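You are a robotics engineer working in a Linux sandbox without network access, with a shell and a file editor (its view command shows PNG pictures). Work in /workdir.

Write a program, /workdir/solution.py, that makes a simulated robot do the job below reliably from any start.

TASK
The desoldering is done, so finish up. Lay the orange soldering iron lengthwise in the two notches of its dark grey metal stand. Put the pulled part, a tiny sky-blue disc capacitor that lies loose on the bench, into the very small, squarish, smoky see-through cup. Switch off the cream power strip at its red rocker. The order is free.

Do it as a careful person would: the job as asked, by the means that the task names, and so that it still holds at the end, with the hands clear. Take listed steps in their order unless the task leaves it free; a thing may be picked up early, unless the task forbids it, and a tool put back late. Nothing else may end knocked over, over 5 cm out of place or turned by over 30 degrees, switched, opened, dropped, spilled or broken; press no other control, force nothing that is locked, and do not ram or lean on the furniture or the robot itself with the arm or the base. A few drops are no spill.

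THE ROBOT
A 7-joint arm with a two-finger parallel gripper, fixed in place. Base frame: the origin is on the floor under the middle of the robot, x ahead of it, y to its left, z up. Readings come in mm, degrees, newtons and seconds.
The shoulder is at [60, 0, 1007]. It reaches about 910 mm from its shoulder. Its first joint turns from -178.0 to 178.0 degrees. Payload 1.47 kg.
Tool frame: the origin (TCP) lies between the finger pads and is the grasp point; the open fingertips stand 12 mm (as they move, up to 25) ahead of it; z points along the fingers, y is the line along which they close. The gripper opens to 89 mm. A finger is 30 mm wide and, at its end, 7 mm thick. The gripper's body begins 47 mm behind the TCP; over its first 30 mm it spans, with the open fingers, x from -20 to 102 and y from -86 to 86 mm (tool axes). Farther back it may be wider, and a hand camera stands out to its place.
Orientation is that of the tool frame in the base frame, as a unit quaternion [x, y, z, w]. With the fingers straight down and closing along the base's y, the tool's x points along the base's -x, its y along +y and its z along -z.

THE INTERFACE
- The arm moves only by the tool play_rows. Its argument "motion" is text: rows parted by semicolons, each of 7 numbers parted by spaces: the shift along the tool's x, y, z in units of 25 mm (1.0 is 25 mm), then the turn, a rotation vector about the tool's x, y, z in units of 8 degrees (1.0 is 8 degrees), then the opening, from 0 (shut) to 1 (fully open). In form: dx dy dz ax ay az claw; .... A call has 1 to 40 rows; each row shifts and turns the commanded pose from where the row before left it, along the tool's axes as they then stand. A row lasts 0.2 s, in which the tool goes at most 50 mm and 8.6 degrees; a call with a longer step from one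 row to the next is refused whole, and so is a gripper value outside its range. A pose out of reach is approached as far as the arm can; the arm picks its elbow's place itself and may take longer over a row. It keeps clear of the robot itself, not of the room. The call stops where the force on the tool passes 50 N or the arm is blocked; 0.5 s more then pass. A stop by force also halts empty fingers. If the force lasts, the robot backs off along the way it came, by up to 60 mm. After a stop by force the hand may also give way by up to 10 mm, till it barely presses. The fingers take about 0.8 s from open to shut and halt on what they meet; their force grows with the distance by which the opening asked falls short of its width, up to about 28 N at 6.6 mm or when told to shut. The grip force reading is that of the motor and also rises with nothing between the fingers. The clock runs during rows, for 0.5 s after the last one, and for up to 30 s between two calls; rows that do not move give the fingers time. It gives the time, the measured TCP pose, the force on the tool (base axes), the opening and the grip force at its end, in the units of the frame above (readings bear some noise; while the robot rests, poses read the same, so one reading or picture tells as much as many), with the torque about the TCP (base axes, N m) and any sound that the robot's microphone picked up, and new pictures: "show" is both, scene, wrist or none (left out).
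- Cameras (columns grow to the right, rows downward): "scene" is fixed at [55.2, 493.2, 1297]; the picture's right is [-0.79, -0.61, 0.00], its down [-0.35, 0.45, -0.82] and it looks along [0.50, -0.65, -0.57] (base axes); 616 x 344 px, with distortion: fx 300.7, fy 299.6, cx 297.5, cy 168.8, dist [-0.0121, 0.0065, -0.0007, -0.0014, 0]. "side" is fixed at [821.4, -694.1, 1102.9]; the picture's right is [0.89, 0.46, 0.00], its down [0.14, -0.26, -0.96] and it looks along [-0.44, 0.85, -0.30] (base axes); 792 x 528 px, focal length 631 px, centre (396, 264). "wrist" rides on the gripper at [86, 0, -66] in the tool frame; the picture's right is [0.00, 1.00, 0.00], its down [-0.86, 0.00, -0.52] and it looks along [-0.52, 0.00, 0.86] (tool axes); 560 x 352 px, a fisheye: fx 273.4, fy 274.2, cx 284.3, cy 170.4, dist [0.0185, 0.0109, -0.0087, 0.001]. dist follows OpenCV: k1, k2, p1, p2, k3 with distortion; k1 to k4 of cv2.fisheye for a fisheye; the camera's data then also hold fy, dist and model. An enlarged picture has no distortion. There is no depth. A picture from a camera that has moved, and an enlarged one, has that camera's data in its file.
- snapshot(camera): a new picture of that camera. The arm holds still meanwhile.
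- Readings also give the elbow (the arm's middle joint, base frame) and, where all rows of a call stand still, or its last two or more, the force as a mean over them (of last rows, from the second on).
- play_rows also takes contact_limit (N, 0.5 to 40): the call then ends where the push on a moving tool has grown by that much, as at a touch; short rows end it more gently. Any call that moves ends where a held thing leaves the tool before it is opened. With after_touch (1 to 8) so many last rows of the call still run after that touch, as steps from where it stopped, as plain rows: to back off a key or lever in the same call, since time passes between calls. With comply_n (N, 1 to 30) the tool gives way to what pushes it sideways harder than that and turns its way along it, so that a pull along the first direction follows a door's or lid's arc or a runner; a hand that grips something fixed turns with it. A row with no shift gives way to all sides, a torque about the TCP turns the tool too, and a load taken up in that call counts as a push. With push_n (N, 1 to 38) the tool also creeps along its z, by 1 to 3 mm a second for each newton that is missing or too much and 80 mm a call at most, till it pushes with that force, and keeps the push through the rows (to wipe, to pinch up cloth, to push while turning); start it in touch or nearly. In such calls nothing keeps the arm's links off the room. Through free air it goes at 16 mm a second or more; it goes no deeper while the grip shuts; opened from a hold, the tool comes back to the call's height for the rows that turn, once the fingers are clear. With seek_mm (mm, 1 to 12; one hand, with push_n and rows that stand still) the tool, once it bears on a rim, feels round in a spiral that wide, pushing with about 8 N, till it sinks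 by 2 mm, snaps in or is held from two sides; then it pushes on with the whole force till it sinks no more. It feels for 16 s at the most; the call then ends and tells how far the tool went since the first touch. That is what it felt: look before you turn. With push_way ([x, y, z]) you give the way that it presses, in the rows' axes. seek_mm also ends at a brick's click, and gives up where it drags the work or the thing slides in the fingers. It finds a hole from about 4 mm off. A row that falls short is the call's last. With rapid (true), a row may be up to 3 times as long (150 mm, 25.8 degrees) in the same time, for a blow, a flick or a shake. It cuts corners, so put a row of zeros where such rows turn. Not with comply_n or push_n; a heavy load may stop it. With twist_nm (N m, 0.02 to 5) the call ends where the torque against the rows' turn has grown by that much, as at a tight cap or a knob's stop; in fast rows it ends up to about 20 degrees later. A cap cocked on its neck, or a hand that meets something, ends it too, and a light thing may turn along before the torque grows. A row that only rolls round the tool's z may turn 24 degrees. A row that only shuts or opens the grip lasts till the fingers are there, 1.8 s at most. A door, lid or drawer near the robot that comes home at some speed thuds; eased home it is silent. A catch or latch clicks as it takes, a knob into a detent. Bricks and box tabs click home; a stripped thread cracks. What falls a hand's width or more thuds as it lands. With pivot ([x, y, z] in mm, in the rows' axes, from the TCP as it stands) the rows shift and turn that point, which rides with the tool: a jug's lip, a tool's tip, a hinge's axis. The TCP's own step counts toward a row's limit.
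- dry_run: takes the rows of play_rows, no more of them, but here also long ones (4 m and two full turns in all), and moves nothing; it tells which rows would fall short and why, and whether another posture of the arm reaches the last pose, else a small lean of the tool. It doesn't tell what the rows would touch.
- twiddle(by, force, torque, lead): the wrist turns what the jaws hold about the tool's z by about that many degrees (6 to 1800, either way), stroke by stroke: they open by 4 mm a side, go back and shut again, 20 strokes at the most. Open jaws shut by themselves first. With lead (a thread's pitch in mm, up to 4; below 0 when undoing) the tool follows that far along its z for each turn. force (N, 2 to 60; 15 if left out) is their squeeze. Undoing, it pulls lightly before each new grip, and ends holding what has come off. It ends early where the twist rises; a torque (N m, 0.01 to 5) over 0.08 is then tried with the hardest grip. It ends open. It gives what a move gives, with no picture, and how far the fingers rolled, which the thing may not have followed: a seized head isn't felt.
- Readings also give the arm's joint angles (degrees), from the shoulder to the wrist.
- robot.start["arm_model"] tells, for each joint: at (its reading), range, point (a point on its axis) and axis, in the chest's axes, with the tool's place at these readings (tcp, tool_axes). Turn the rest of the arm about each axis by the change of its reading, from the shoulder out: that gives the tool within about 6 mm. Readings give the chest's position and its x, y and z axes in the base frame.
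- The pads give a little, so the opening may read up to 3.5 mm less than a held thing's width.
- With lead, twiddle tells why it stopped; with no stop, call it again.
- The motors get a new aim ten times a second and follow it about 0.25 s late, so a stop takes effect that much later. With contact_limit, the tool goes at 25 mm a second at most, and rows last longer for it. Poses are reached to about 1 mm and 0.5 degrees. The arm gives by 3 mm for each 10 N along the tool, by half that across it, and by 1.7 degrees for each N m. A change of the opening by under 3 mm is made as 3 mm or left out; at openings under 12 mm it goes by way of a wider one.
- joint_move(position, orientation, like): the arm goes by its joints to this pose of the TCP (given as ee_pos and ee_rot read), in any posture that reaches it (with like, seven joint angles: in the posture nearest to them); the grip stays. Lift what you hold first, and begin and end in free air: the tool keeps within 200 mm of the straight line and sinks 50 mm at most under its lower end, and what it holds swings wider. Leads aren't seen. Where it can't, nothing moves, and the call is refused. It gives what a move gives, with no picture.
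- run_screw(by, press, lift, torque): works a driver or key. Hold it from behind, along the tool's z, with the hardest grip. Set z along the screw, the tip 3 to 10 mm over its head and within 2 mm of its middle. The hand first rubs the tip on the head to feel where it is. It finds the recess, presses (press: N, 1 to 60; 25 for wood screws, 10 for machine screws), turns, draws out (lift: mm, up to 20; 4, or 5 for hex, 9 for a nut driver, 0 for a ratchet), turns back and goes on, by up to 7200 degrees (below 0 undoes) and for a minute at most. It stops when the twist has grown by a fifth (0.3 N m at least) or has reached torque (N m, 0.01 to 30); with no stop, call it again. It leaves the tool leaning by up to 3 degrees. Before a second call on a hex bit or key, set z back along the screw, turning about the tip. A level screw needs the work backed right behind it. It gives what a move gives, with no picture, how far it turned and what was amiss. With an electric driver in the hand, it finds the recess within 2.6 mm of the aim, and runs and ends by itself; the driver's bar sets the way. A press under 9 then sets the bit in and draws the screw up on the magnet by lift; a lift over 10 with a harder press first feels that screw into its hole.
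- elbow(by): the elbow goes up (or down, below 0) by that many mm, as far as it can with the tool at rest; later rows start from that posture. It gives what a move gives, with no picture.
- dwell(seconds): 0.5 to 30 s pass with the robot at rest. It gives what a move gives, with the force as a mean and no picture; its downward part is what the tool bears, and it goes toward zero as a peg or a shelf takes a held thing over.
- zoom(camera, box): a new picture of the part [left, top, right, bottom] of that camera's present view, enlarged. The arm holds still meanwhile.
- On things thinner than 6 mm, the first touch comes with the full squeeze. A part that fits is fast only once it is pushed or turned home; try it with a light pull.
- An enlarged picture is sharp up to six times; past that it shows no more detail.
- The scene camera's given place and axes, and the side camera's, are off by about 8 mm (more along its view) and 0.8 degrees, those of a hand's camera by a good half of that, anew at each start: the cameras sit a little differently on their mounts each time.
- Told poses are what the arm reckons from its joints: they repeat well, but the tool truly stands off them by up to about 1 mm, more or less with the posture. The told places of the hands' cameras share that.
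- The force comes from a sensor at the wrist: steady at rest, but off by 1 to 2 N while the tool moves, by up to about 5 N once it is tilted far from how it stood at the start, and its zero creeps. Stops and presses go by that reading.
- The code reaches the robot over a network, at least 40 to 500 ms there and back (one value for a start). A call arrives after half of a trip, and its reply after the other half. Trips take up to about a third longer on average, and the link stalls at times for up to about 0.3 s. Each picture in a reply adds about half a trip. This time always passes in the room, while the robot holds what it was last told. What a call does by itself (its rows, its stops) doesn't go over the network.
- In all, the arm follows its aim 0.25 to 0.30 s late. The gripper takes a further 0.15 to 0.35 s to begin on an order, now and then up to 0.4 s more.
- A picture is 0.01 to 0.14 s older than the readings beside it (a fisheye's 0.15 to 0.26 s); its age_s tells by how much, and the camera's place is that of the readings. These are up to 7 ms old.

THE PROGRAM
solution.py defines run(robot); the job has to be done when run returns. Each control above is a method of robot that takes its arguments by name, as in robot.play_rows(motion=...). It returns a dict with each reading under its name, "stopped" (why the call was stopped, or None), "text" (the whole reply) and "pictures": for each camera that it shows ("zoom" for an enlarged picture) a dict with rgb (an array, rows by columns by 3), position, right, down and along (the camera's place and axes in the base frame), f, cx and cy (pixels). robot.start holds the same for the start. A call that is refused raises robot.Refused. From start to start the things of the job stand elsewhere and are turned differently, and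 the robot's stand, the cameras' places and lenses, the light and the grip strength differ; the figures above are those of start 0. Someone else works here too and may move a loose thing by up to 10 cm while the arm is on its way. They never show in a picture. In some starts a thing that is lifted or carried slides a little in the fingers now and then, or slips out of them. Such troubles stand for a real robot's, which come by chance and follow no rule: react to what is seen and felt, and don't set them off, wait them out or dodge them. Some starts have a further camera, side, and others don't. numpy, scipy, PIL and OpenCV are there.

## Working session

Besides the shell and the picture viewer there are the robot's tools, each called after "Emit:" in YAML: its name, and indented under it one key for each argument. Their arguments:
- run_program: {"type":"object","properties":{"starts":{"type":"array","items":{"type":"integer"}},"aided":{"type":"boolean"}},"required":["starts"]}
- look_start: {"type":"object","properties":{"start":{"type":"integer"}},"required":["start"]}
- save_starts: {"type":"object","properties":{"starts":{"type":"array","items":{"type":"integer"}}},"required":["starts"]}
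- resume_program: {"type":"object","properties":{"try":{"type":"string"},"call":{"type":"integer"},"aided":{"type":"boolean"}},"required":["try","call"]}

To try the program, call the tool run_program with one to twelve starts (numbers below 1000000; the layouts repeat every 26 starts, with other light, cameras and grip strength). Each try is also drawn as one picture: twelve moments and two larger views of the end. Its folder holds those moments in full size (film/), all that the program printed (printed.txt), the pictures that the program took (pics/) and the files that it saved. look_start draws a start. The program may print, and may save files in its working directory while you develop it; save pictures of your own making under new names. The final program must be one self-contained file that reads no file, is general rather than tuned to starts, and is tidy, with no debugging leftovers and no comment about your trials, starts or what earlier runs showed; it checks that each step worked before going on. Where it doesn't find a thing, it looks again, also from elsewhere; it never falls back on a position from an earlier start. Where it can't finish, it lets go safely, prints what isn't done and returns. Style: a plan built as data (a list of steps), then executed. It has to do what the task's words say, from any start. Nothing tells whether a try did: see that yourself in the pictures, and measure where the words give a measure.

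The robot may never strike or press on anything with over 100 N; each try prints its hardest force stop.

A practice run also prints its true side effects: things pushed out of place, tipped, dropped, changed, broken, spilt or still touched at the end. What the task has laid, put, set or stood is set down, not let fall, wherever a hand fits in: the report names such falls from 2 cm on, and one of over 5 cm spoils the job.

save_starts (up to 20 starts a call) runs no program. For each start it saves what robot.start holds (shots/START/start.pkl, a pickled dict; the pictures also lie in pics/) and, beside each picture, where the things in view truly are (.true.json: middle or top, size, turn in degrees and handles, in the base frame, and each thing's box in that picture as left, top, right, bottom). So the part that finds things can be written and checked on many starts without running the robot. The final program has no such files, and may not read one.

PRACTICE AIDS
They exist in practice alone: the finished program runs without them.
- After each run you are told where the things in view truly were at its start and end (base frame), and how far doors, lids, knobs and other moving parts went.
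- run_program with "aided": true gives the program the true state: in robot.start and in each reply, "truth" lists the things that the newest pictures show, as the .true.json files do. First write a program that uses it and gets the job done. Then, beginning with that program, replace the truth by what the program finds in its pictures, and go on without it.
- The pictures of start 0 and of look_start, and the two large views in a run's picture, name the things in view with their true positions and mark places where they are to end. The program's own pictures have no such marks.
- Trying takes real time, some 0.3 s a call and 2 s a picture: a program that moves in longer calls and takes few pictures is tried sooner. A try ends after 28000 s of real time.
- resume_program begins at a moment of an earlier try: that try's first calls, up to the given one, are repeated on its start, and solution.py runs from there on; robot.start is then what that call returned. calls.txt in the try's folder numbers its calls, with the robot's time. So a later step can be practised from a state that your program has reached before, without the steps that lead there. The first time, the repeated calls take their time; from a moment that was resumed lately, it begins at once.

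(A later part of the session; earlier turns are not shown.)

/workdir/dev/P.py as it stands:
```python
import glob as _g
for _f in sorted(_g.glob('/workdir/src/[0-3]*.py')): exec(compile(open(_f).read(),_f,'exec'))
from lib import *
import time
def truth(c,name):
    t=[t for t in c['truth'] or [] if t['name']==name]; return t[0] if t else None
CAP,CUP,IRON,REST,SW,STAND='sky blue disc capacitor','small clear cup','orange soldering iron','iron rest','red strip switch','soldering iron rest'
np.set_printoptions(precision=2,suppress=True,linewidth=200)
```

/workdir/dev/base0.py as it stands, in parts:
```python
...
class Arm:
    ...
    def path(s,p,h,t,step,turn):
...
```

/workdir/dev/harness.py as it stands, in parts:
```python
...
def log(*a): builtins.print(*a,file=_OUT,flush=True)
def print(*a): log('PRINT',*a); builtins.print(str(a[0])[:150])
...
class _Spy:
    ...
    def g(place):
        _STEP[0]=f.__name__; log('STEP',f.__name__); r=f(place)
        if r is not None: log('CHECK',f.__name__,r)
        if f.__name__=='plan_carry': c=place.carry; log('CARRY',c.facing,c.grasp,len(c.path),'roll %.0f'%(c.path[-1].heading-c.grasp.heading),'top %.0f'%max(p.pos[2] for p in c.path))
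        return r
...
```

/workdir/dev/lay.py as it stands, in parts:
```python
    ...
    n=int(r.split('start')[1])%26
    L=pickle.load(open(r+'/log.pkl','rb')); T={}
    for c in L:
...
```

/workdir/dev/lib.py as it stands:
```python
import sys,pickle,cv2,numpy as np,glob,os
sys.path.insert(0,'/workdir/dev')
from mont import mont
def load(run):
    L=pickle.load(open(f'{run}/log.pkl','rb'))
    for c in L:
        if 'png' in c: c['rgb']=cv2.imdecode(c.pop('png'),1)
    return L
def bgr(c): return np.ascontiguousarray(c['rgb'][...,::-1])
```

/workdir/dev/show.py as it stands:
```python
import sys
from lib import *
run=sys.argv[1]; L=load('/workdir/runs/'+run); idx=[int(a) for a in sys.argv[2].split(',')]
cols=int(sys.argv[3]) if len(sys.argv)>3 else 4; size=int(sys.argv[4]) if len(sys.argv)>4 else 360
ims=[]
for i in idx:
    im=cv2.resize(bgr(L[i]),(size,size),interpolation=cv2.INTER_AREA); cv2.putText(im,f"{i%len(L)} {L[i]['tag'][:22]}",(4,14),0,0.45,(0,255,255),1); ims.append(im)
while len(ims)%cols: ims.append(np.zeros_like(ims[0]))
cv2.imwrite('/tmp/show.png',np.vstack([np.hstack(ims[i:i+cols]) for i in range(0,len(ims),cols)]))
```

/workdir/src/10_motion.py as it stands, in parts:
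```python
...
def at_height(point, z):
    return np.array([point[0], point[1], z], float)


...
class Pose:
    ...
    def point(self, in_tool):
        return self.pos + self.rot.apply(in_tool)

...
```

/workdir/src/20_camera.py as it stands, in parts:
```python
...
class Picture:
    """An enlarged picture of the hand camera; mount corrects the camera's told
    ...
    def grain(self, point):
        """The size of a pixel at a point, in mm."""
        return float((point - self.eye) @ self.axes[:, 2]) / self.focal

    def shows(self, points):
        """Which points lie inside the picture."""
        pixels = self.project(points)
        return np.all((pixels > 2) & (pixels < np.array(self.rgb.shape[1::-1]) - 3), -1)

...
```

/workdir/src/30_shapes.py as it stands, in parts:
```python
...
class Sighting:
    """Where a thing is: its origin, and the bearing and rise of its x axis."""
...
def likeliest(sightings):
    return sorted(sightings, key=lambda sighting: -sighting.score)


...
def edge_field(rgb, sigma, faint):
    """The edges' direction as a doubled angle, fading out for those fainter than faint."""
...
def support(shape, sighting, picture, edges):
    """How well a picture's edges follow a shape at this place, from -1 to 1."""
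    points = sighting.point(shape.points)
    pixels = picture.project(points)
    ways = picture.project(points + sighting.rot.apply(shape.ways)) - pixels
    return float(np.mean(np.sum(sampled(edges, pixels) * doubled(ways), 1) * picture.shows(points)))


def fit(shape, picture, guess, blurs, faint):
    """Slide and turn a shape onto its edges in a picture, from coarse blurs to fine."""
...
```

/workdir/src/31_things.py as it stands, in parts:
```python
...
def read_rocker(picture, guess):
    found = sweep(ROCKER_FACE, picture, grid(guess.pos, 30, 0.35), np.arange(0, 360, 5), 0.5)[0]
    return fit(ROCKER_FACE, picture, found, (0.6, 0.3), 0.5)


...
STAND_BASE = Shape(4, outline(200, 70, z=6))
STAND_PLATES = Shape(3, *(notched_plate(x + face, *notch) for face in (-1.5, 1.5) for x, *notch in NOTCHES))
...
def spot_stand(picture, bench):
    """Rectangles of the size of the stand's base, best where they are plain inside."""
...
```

View /tmp/show.png

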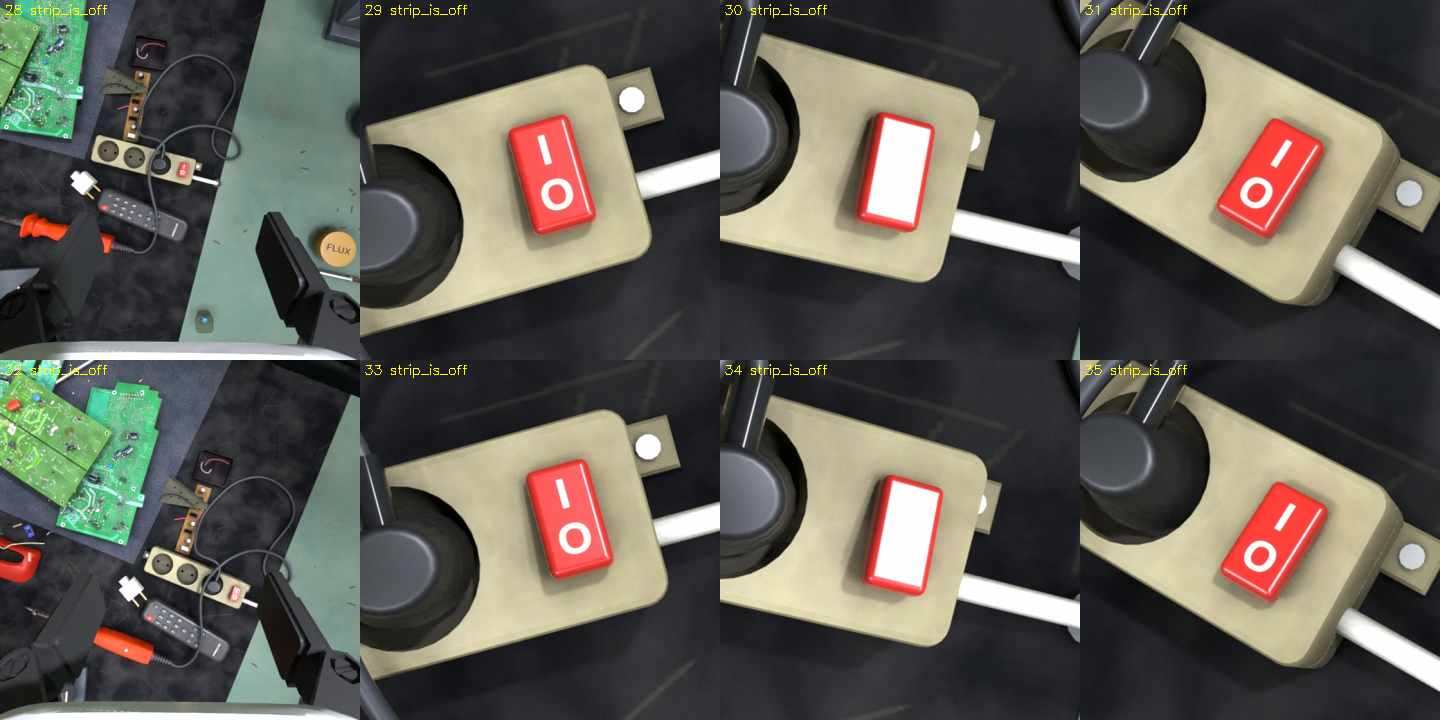

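```bash
cd /workdir/dev && f(){ grep -E "STEP|pic |Setback" ../runs/$1/log.txt | grep -v LOCATED| tr '\n' ' ' | sed 's/  pic//g; s/STEP//g' | cut -c1-2600; echo; }; f 020_start6; f 020_start7; f 020_start8
```

```text
 bench_is_known  survey_bench  0  1  2  3  bench_is_known  camera_is_calibrated  find_capacitor  4  5  6  calibrate_on_capacitor  7  8  9  10  11  12  13  14  15  camera_is_calibrated  capacitor_is_in_cup  16  17  18  find_capacitor  19  20  21  reach_over_capacitor  22  pick_up_capacitor  carry_capacitor_to_cup  23  24  let_capacitor_into_cup  capacitor_is_in_cup  25  26  27  strip_is_off  28  29  30  31  touch_rocker  press_rocker  strip_is_off  32  33  34  35  iron_is_in_stand  36  37  38  39  40  plan_carry  reach_over_iron  41  pick_up_iron  carry_iron_to_stand  42  lower_iron_into_notches  43  let_go_of_iron  iron_is_in_stand  44  45  46  47  48  capacitor_is_in_cup  49  50  51  52  53  54  55  56  57  58  59  60  61  62  63  64  65  66  67  68  69  70  71  72  73  74  75  76  77  78  79  80  81  82  83 PRINT Setback while trying to put the capacitor into the cup: the cup was not found  capacitor_is_in_cup  84  85  86  strip_is_off  87  88  89  90  iron_is_in_stand  91  92  93  94  95  96  97 

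 bench_is_known  survey_bench  0  1  2  3  bench_is_known  camera_is_calibrated  find_capacitor  4  5  6  calibrate_on_capacitor  7  8  9  10  11  12  13  14  15  camera_is_calibrated  capacitor_is_in_cup  16  17  18  find_capacitor  19  20  21  reach_over_capacitor  22  pick_up_capacitor  carry_capacitor_to_cup  23  24 PRINT Setback while trying to put the capacitor into the cup: stopped in row 4: the held thing left the tool; the commanded pose is now the measured one  capacitor_is_in_cup  25  26  27  strip_is_off  28  29  30  31  touch_rocker  press_rocker  strip_is_off  32  33  34  35  iron_is_in_stand  36  37  38  39  40  plan_carry  reach_over_iron  41  pick_up_iron  carry_iron_to_stand  42  lower_iron_into_notches  43  let_go_of_iron  iron_is_in_stand  44  45  46  47  48  capacitor_is_in_cup  49  50  51  strip_is_off  52  53  54  55  iron_is_in_stand  56  57  58  59  60  61  62  63  64  65  66  67  68  69  70  71  72  73  74  75  76  77  78  79  80  81  82  83  84  85  86  87  88  89 PRINT Setback while trying to lay the iron in its stand: the iron's stand was not found  iron_is_in_stand  90  91  92  93  94  95  96 

 bench_is_known  survey_bench  0  1  2  3  bench_is_known  camera_is_calibrated  find_capacitor  4  5  6  calibrate_on_capacitor  7  8  9  10  11  12  13  14  15  camera_is_calibrated  capacitor_is_in_cup  16  17  18  find_capacitor  19  20  21  reach_over_capacitor  22  pick_up_capacitor  carry_capacitor_to_cup  23  24  let_capacitor_into_cup  capacitor_is_in_cup  25  26  27  strip_is_off  28  29  30  31  32  33  34  35  36  37  38  39  40  41  42  43  44  45  46  47  48  49  50  51  52  53  54  55  56  57  58  59  60  61  62  touch_rocker  press_rocker  strip_is_off  63  64  65  66  iron_is_in_stand  67  68  69  70  71  plan_carry  reach_over_iron  72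  pick_up_iron  carry_iron_to_stand  73  lower_iron_into_notches  74  let_go_of_iron  iron_is_in_stand  75  76  77  78  79  capacitor_is_in_cup  80  81  82  strip_is_off  83  84  85  86  iron_is_in_stand  87  88  89  90  91  92  93 
```

```bash
cd /workdir/dev && python3 show.py 020_start6 44,45,49,50,84,85,86,97 && cp /tmp/show.png /tmp/a.png && python3 show.py 020_start7 23,24,26,27,44,56,57,58,59,60,90,91 && cp /tmp/show.png /tmp/b.png; grep -A12 "STEP pick_up_cap" ../runs/020_start7/log.txt | cut -c1-200; grep -A8 "STEP carry_cap" ../runs/020_start7/log.txt | cut -c1-200
```

```text
STEP pick_up_capacitor
  56 play_ 2 86.6 [628.0, 32.0, 769.6] F [-0.7, -0.2, 0.3] w 29.2 J [4, 34, 0, 104, 1, 42, 87] 
  57 play_ 5 88.2 [627.8, 32.1, 750.9] F [-0.7, -0.6, -0.4] w 29.2 J [4, 36, 0, 104, 1, 40, 87] 
  58 play_ 18 91.0 [628.2, 32.4, 744.0] F [-0.7, -0.5, 0.4] w 29.2 J [4, 37, -1, 104, 1, 39, 87] ['stopped in row 11: the force on the tool changed by as much as was asked; the commanded po']
  59 play_ 1 91.9 [628.3, 32.4, 744.0] F [-0.5, -0.5, 0.1] w 29.2 J [4, 37, -1, 104, 1, 39, 87] 
  60 play_ 1 93.3 [628.3, 32.4, 745.0] F [-0.8, -0.2, 0.0] w 8.9 J [4, 37, -1, 104, 1, 39, 87] 
  61 play_ 5 94.9 [627.4, 31.7, 814.6] F [-0.7, -0.3, 0.0] w 8.9 J [4, 29, -1, 103, 1, 48, 87] 
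STEP carry_capacitor_to_cup
  62 play_ 3 96.2 [571.1, 22.2, 818.1] F [-0.6, -0.3, -0.1] w 8.9 J [4, 20, -2, 118, 1, 43, 86] 
  pic 23
  64 play_ 1 97.2 [571.3, 22.5, 819.6] F [-0.7, -0.2, 0.1] w 8.9 J [4, 19, -2, 118, 1, 42, 86] 
  pic 24
  66 play_ 4 98.7 [571.3, 22.1, 775.8] F [-0.6, -0.4, 0.3] w 0.0 J [4, 25, -2, 119, 1, 36, 86] ['stopped in row 4: the held thing left the tool; the commanded pose is now the measured one']
STEP carry_capacitor_to_cup
  62 play_ 3 96.2 [571.1, 22.2, 818.1] F [-0.6, -0.3, -0.1] w 8.9 J [4, 20, -2, 118, 1, 43, 86] 
  pic 23
  64 play_ 1 97.2 [571.3, 22.5, 819.6] F [-0.7, -0.2, 0.1] w 8.9 J [4, 19, -2, 118, 1, 42, 86] 
  pic 24
  66 play_ 4 98.7 [571.3, 22.1, 775.8] F [-0.6, -0.4, 0.3] w 0.0 J [4, 25, -2, 119, 1, 36, 86] ['stopped in row 4: the held thing left the tool; the commanded pose is now the measured one']
PRINT Setback while trying to put the capacitor into the cup: stopped in row 4: the held thing left the tool; the commanded pose is now the measured one
  67 play_ 1 99.6 [571.2, 22.1, 775.9] F [-0.6, -0.3, 0.3] w 0.0 J [4, 24, -2, 119, 1, 36, 86] 
  68 play_ 1 101.4 [571.2, 22.1, 775.9] F [-0.6, -0.4, 0.2] w 12.7 J [4, 24, -2, 119, 1, 36, 86] 
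```

View /tmp/a.png

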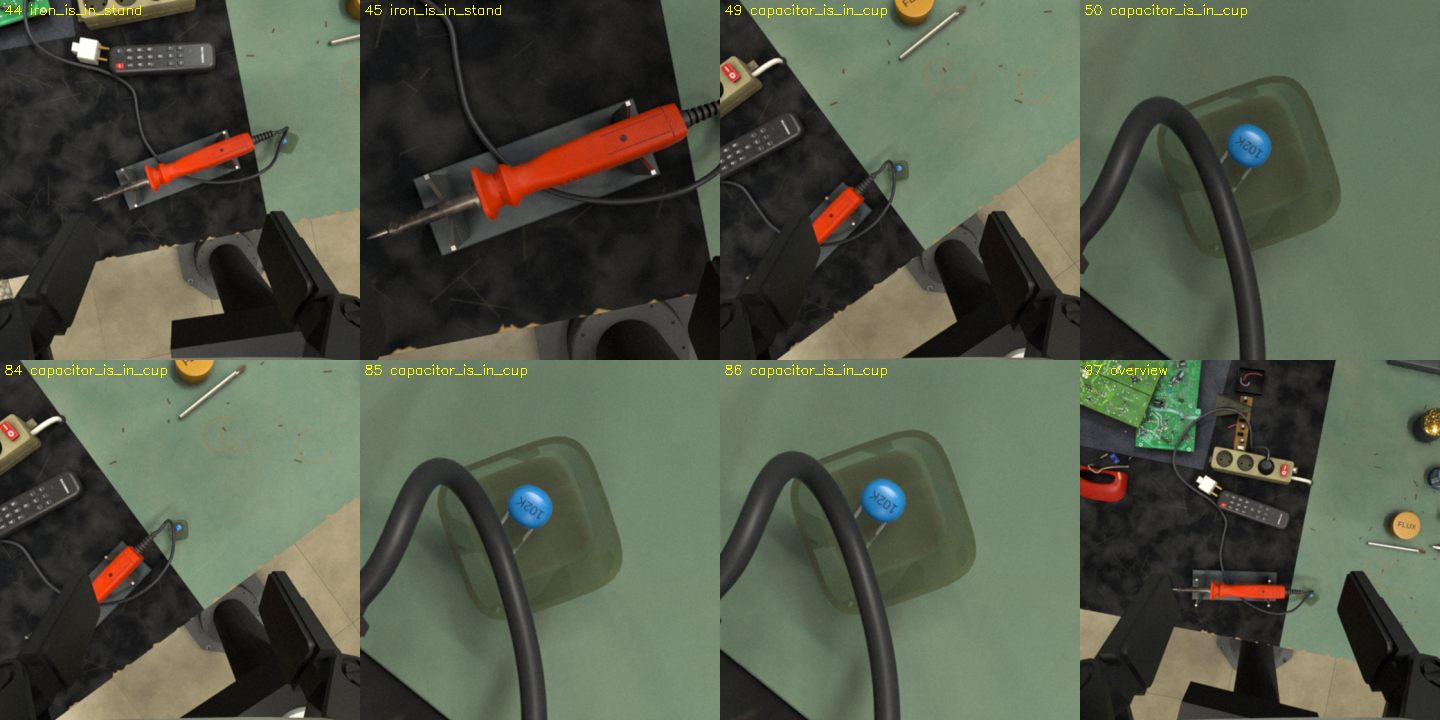

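View /tmp/b.png

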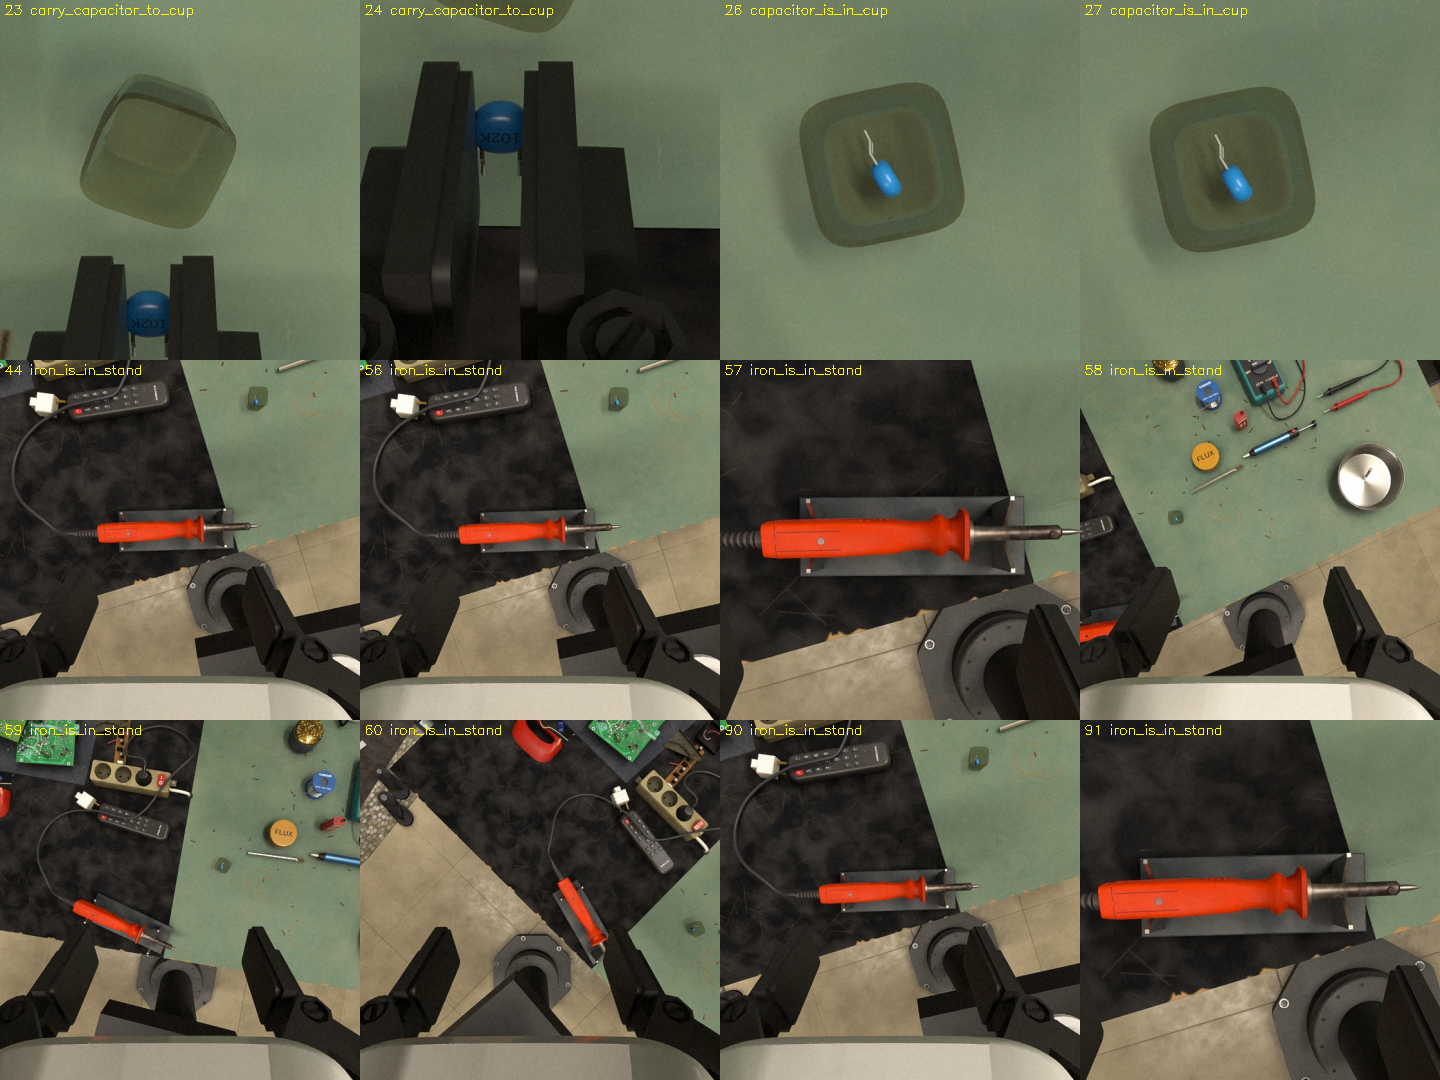

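```bash
cd /workdir/dev && cat > t1.py <<'E'
from P import *
def S(c):
    t=truth(c,STAND); return Sighting(at_height(t['centre'],c['bench']),t['yaw']+90) if t else None
for r in sorted(glob.glob('/workdir/runs/0[12][09]_start*')):
    if not os.path.exists(r+'/log.pkl') or '010' in r: continue
    L=load(r); out=[]
    for i,c in enumerate(L):
        if c['tag'] in('iron_is_in_stand','carry_iron_to_stand') and c['truth'] and S(c):
            p=Picture(c,c['mount']); s=S(c)
            if not p.shows(s.point(STAND_BASE.points)).all(): continue
            base=fit(STAND_BASE,p,s,(3,1.2,.6),.1); e=edge_field(p.rgb,1.0,.1)
            pl=[support(STAND_PLATES,replace(base,yaw=base.yaw+t),p,e) for t in (0,180)]
            out.append('%d:%.1f %.2f(%.2f/%.2f)'%(i,p.grain(s.pos),base.score,*pl))
    print(r[-7:],' '.join(out[:9]))
    for c in L[-12:]:
        t=truth(c,CUP)
        if t: print('  cup tilt',t.get('tilt')); break
E
python3 t1.py; python3 show.py 020_start8 28,29,30,31,59,60,61,62
```

```text
_start0 36:1.1 0.79(0.53/0.29) 37:0.6 0.86(0.64/0.20) 42:1.6 0.71(0.56/0.18) 44:1.1 0.66(0.30/0.03) 45:0.6 0.73(0.45/-0.01) 46:1.1 0.67(0.23/-0.01) 47:0.5 0.66(0.38/-0.11) 48:0.5 0.67(0.33/-0.11) 56:1.1 0.66(0.31/0.02)
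  cup tilt 0
_start1 233:1.1 0.94(0.56/0.24) 234:0.6 0.96(0.64/0.12) 235:1.2 0.77(0.45/0.21) 239:1.6 0.77(0.43/-0.01) 241:1.1 0.81(0.37/0.05) 242:0.6 0.83(0.47/-0.02) 243:1.1 0.82(0.31/0.04) 244:0.5 0.72(0.31/-0.08) 245:0.5 0.69(0.31/-0.10)
  cup tilt 0
_start2 36:1.1 0.94(0.57/0.29) 37:0.6 0.95(0.57/0.17) 42:1.1 0.94(0.58/0.26) 43:0.6 0.95(0.58/0.18) 48:1.1 0.94(0.58/0.23) 49:0.6 0.95(0.57/0.16) 54:1.1 0.94(0.59/0.27) 55:0.6 0.95(0.58/0.17) 60:1.1 0.94(0.58/0.23)
  cup tilt 0
_start3 36:1.1 0.93(0.49/0.17) 37:0.6 0.94(0.53/0.11) 38:1.2 0.86(0.59/0.15) 42:1.8 0.69(0.44/0.21) 44:1.1 0.77(0.32/0.01) 45:0.6 0.80(0.36/0.01) 46:1.1 0.76(0.30/0.01) 47:0.5 0.68(0.28/-0.06) 48:0.5 0.75(0.35/-0.01)
  cup tilt 0
_start4 36:1.1 0.92(0.55/0.27) 37:0.6 0.93(0.60/0.16) 38:1.2 0.71(0.31/0.22) 42:1.6 0.80(0.57/-0.06) 44:1.1 0.75(0.33/0.06) 45:0.6 0.77(0.39/0.02) 46:1.1 0.75(0.25/0.05) 47:0.5 0.67(0.39/-0.03) 48:0.5 0.71(0.30/-0.13)
  cup tilt 0
_start5 36:1.1 0.94(0.47/0.17) 37:0.6 0.94(0.50/0.13) 38:1.1 0.87(0.59/0.22) 42:1.8 0.74(0.55/0.23) 44:1.1 0.78(0.21/-0.02) 45:0.6 0.80(0.30/-0.00) 46:1.1 0.78(0.20/-0.01) 47:0.5 0.68(0.30/-0.07) 48:0.5 0.76(0.30/-0.11)
  cup tilt 0
_start6 36:1.1 0.93(0.54/0.24) 37:0.6 0.94(0.64/0.15) 38:1.2 0.48(0.41/0.29) 42:1.5 0.76(0.38/-0.04) 44:1.1 0.75(0.36/0.02) 45:0.6 0.77(0.44/-0.01) 46:1.1 0.74(0.31/0.01) 47:0.5 0.65(0.20/-0.05) 48:0.5 0.68(0.31/-0.08)
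  cup tilt 8
_start7 36:1.1 0.90(0.56/0.19) 37:0.6 0.93(0.60/0.07) 42:1.6 0.79(0.38/0.12) 44:1.1 0.75(0.33/0.01) 45:0.6 0.79(0.34/0.01) 46:1.1 0.72(0.34/0.03) 47:0.5 0.67(0.18/0.01) 48:0.5 0.69(0.20/-0.07) 56:1.1 0.73(0.33/0.04)
  cup tilt 0
_start8 67:1.1 0.94(0.54/0.25) 68:0.6 0.95(0.60/0.18) 69:1.2 0.88(0.57/0.13) 73:1.9 0.69(0.38/0.25) 75:1.1 0.83(0.41/0.06) 76:0.6 0.84(0.49/0.05) 77:1.1 0.82(0.31/-0.00) 78:0.5 0.74(0.37/-0.04) 79:0.5 0.69(0.35/-0.08)
  cup tilt 0
```

View /tmp/show.png

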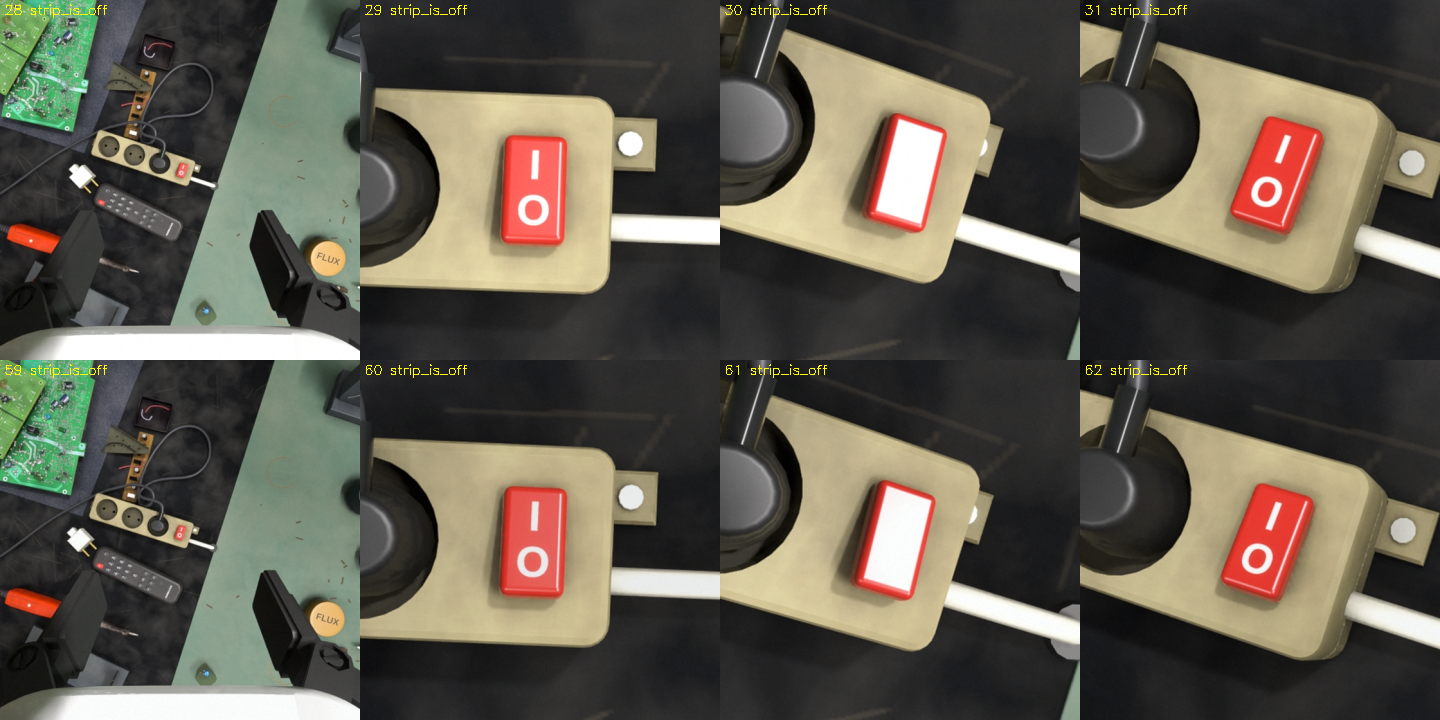

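```bash
cd /workdir/dev && cat > t2.py <<'E'
from P import *
for r in sorted(glob.glob('/workdir/runs/019_start*')+glob.glob('/workdir/runs/020_start*')):
    L=load(r); out=[]
    for i,c in enumerate(L):
        t=truth(c,SW)
        if c['tag']=='strip_is_off' and t:
            p=Picture(c,c['mount']); g=Sighting(at_height(t['handles'][0],c['bench']+35))
            if p.grain(g.pos)>0.3 or not p.shows(g.pos): continue
            f=read_rocker(p,g); out.append('%d:%.2f'%(i,f.score))
            if len(out)>8: break
    print(r[-7:],' '.join(out))
L=load('/workdir/runs/020_start7')
for i in (44,56,90):
    p=Picture(L[i],L[i]['mount']); s=likeliest(spot_stand(p,L[i]['bench'])); print(s[0])
    p=Picture(L[i+1],L[i]['mount'])
    base=fit(STAND_BASE,p,s[0],(3,1.2,.6),.1); e=edge_field(p.rgb,1.0,.1)
    print(base,[support(STAND_PLATES,replace(base,yaw=base.yaw+t),p,e) for t in (0,180)])
E
python3 t2.py
```

```text
_start0 29:0.77 30:0.51 31:0.74 33:0.72 34:0.70 35:0.66 53:0.72 54:0.70 55:0.66
_start1 29:0.78 30:0.43 31:0.75 33:0.77 34:0.39 35:0.75 44:0.77 45:0.39 46:0.75
_start2 29:0.77 30:0.51 31:0.74 33:0.73 34:0.72 35:0.67 117:0.73 118:0.73 119:0.68
_start3 29:0.77 30:0.48 31:0.74 33:0.75 34:0.73 35:0.68 53:0.74 54:0.73 55:0.68
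_start4 29:0.78 30:0.56 31:0.74 33:0.73 34:0.71 35:0.67 53:0.72 54:0.71 55:0.68
_start5 29:0.78 30:0.49 31:0.75 33:0.74 34:0.71 35:0.68 69:0.74 70:0.71 71:0.68
_start6 29:0.78 30:0.63 31:0.73 33:0.73 34:0.72 35:0.67 88:0.73 89:0.72 90:0.67
_start7 29:0.54 30:0.48 31:0.55 33:0.54 34:0.52 35:0.54 53:0.68 54:0.68 55:0.63
_start8 29:0.77 30:0.40 31:0.74 33:0.77 34:0.39 35:0.74 44:0.77 45:0.39 46:0.74
Sighting(pos=array([379.58, 207.58, 719.26]), yaw=78.0, rise=0.0, score=0.6110845804214478)
Sighting(pos=array([379.98, 205.77, 719.26]), yaw=np.float64(79.71291427379585), rise=0.0, score=0.7853487536881975) [0.011187027230132344, 0.32795866404792545]
Sighting(pos=array([382.11, 222.16, 719.26]), yaw=81.0, rise=0.0, score=0.6060103178024292)
Sighting(pos=array([383.03, 222.62, 719.26]), yaw=np.float64(79.88289202856244), rise=0.0, score=0.6586284873125862) [-0.010256821545660317, -0.0435713173157472]
Sighting(pos=array([377.58, 206.56, 719.26]), yaw=78.0, rise=0.0, score=0.6064825057983398)
Sighting(pos=array([379.71, 205.87, 719.26]), yaw=np.float64(79.79776983164895), rise=0.0, score=0.7807531398178795) [-0.032137704102413504, 0.37975673702025703]
```

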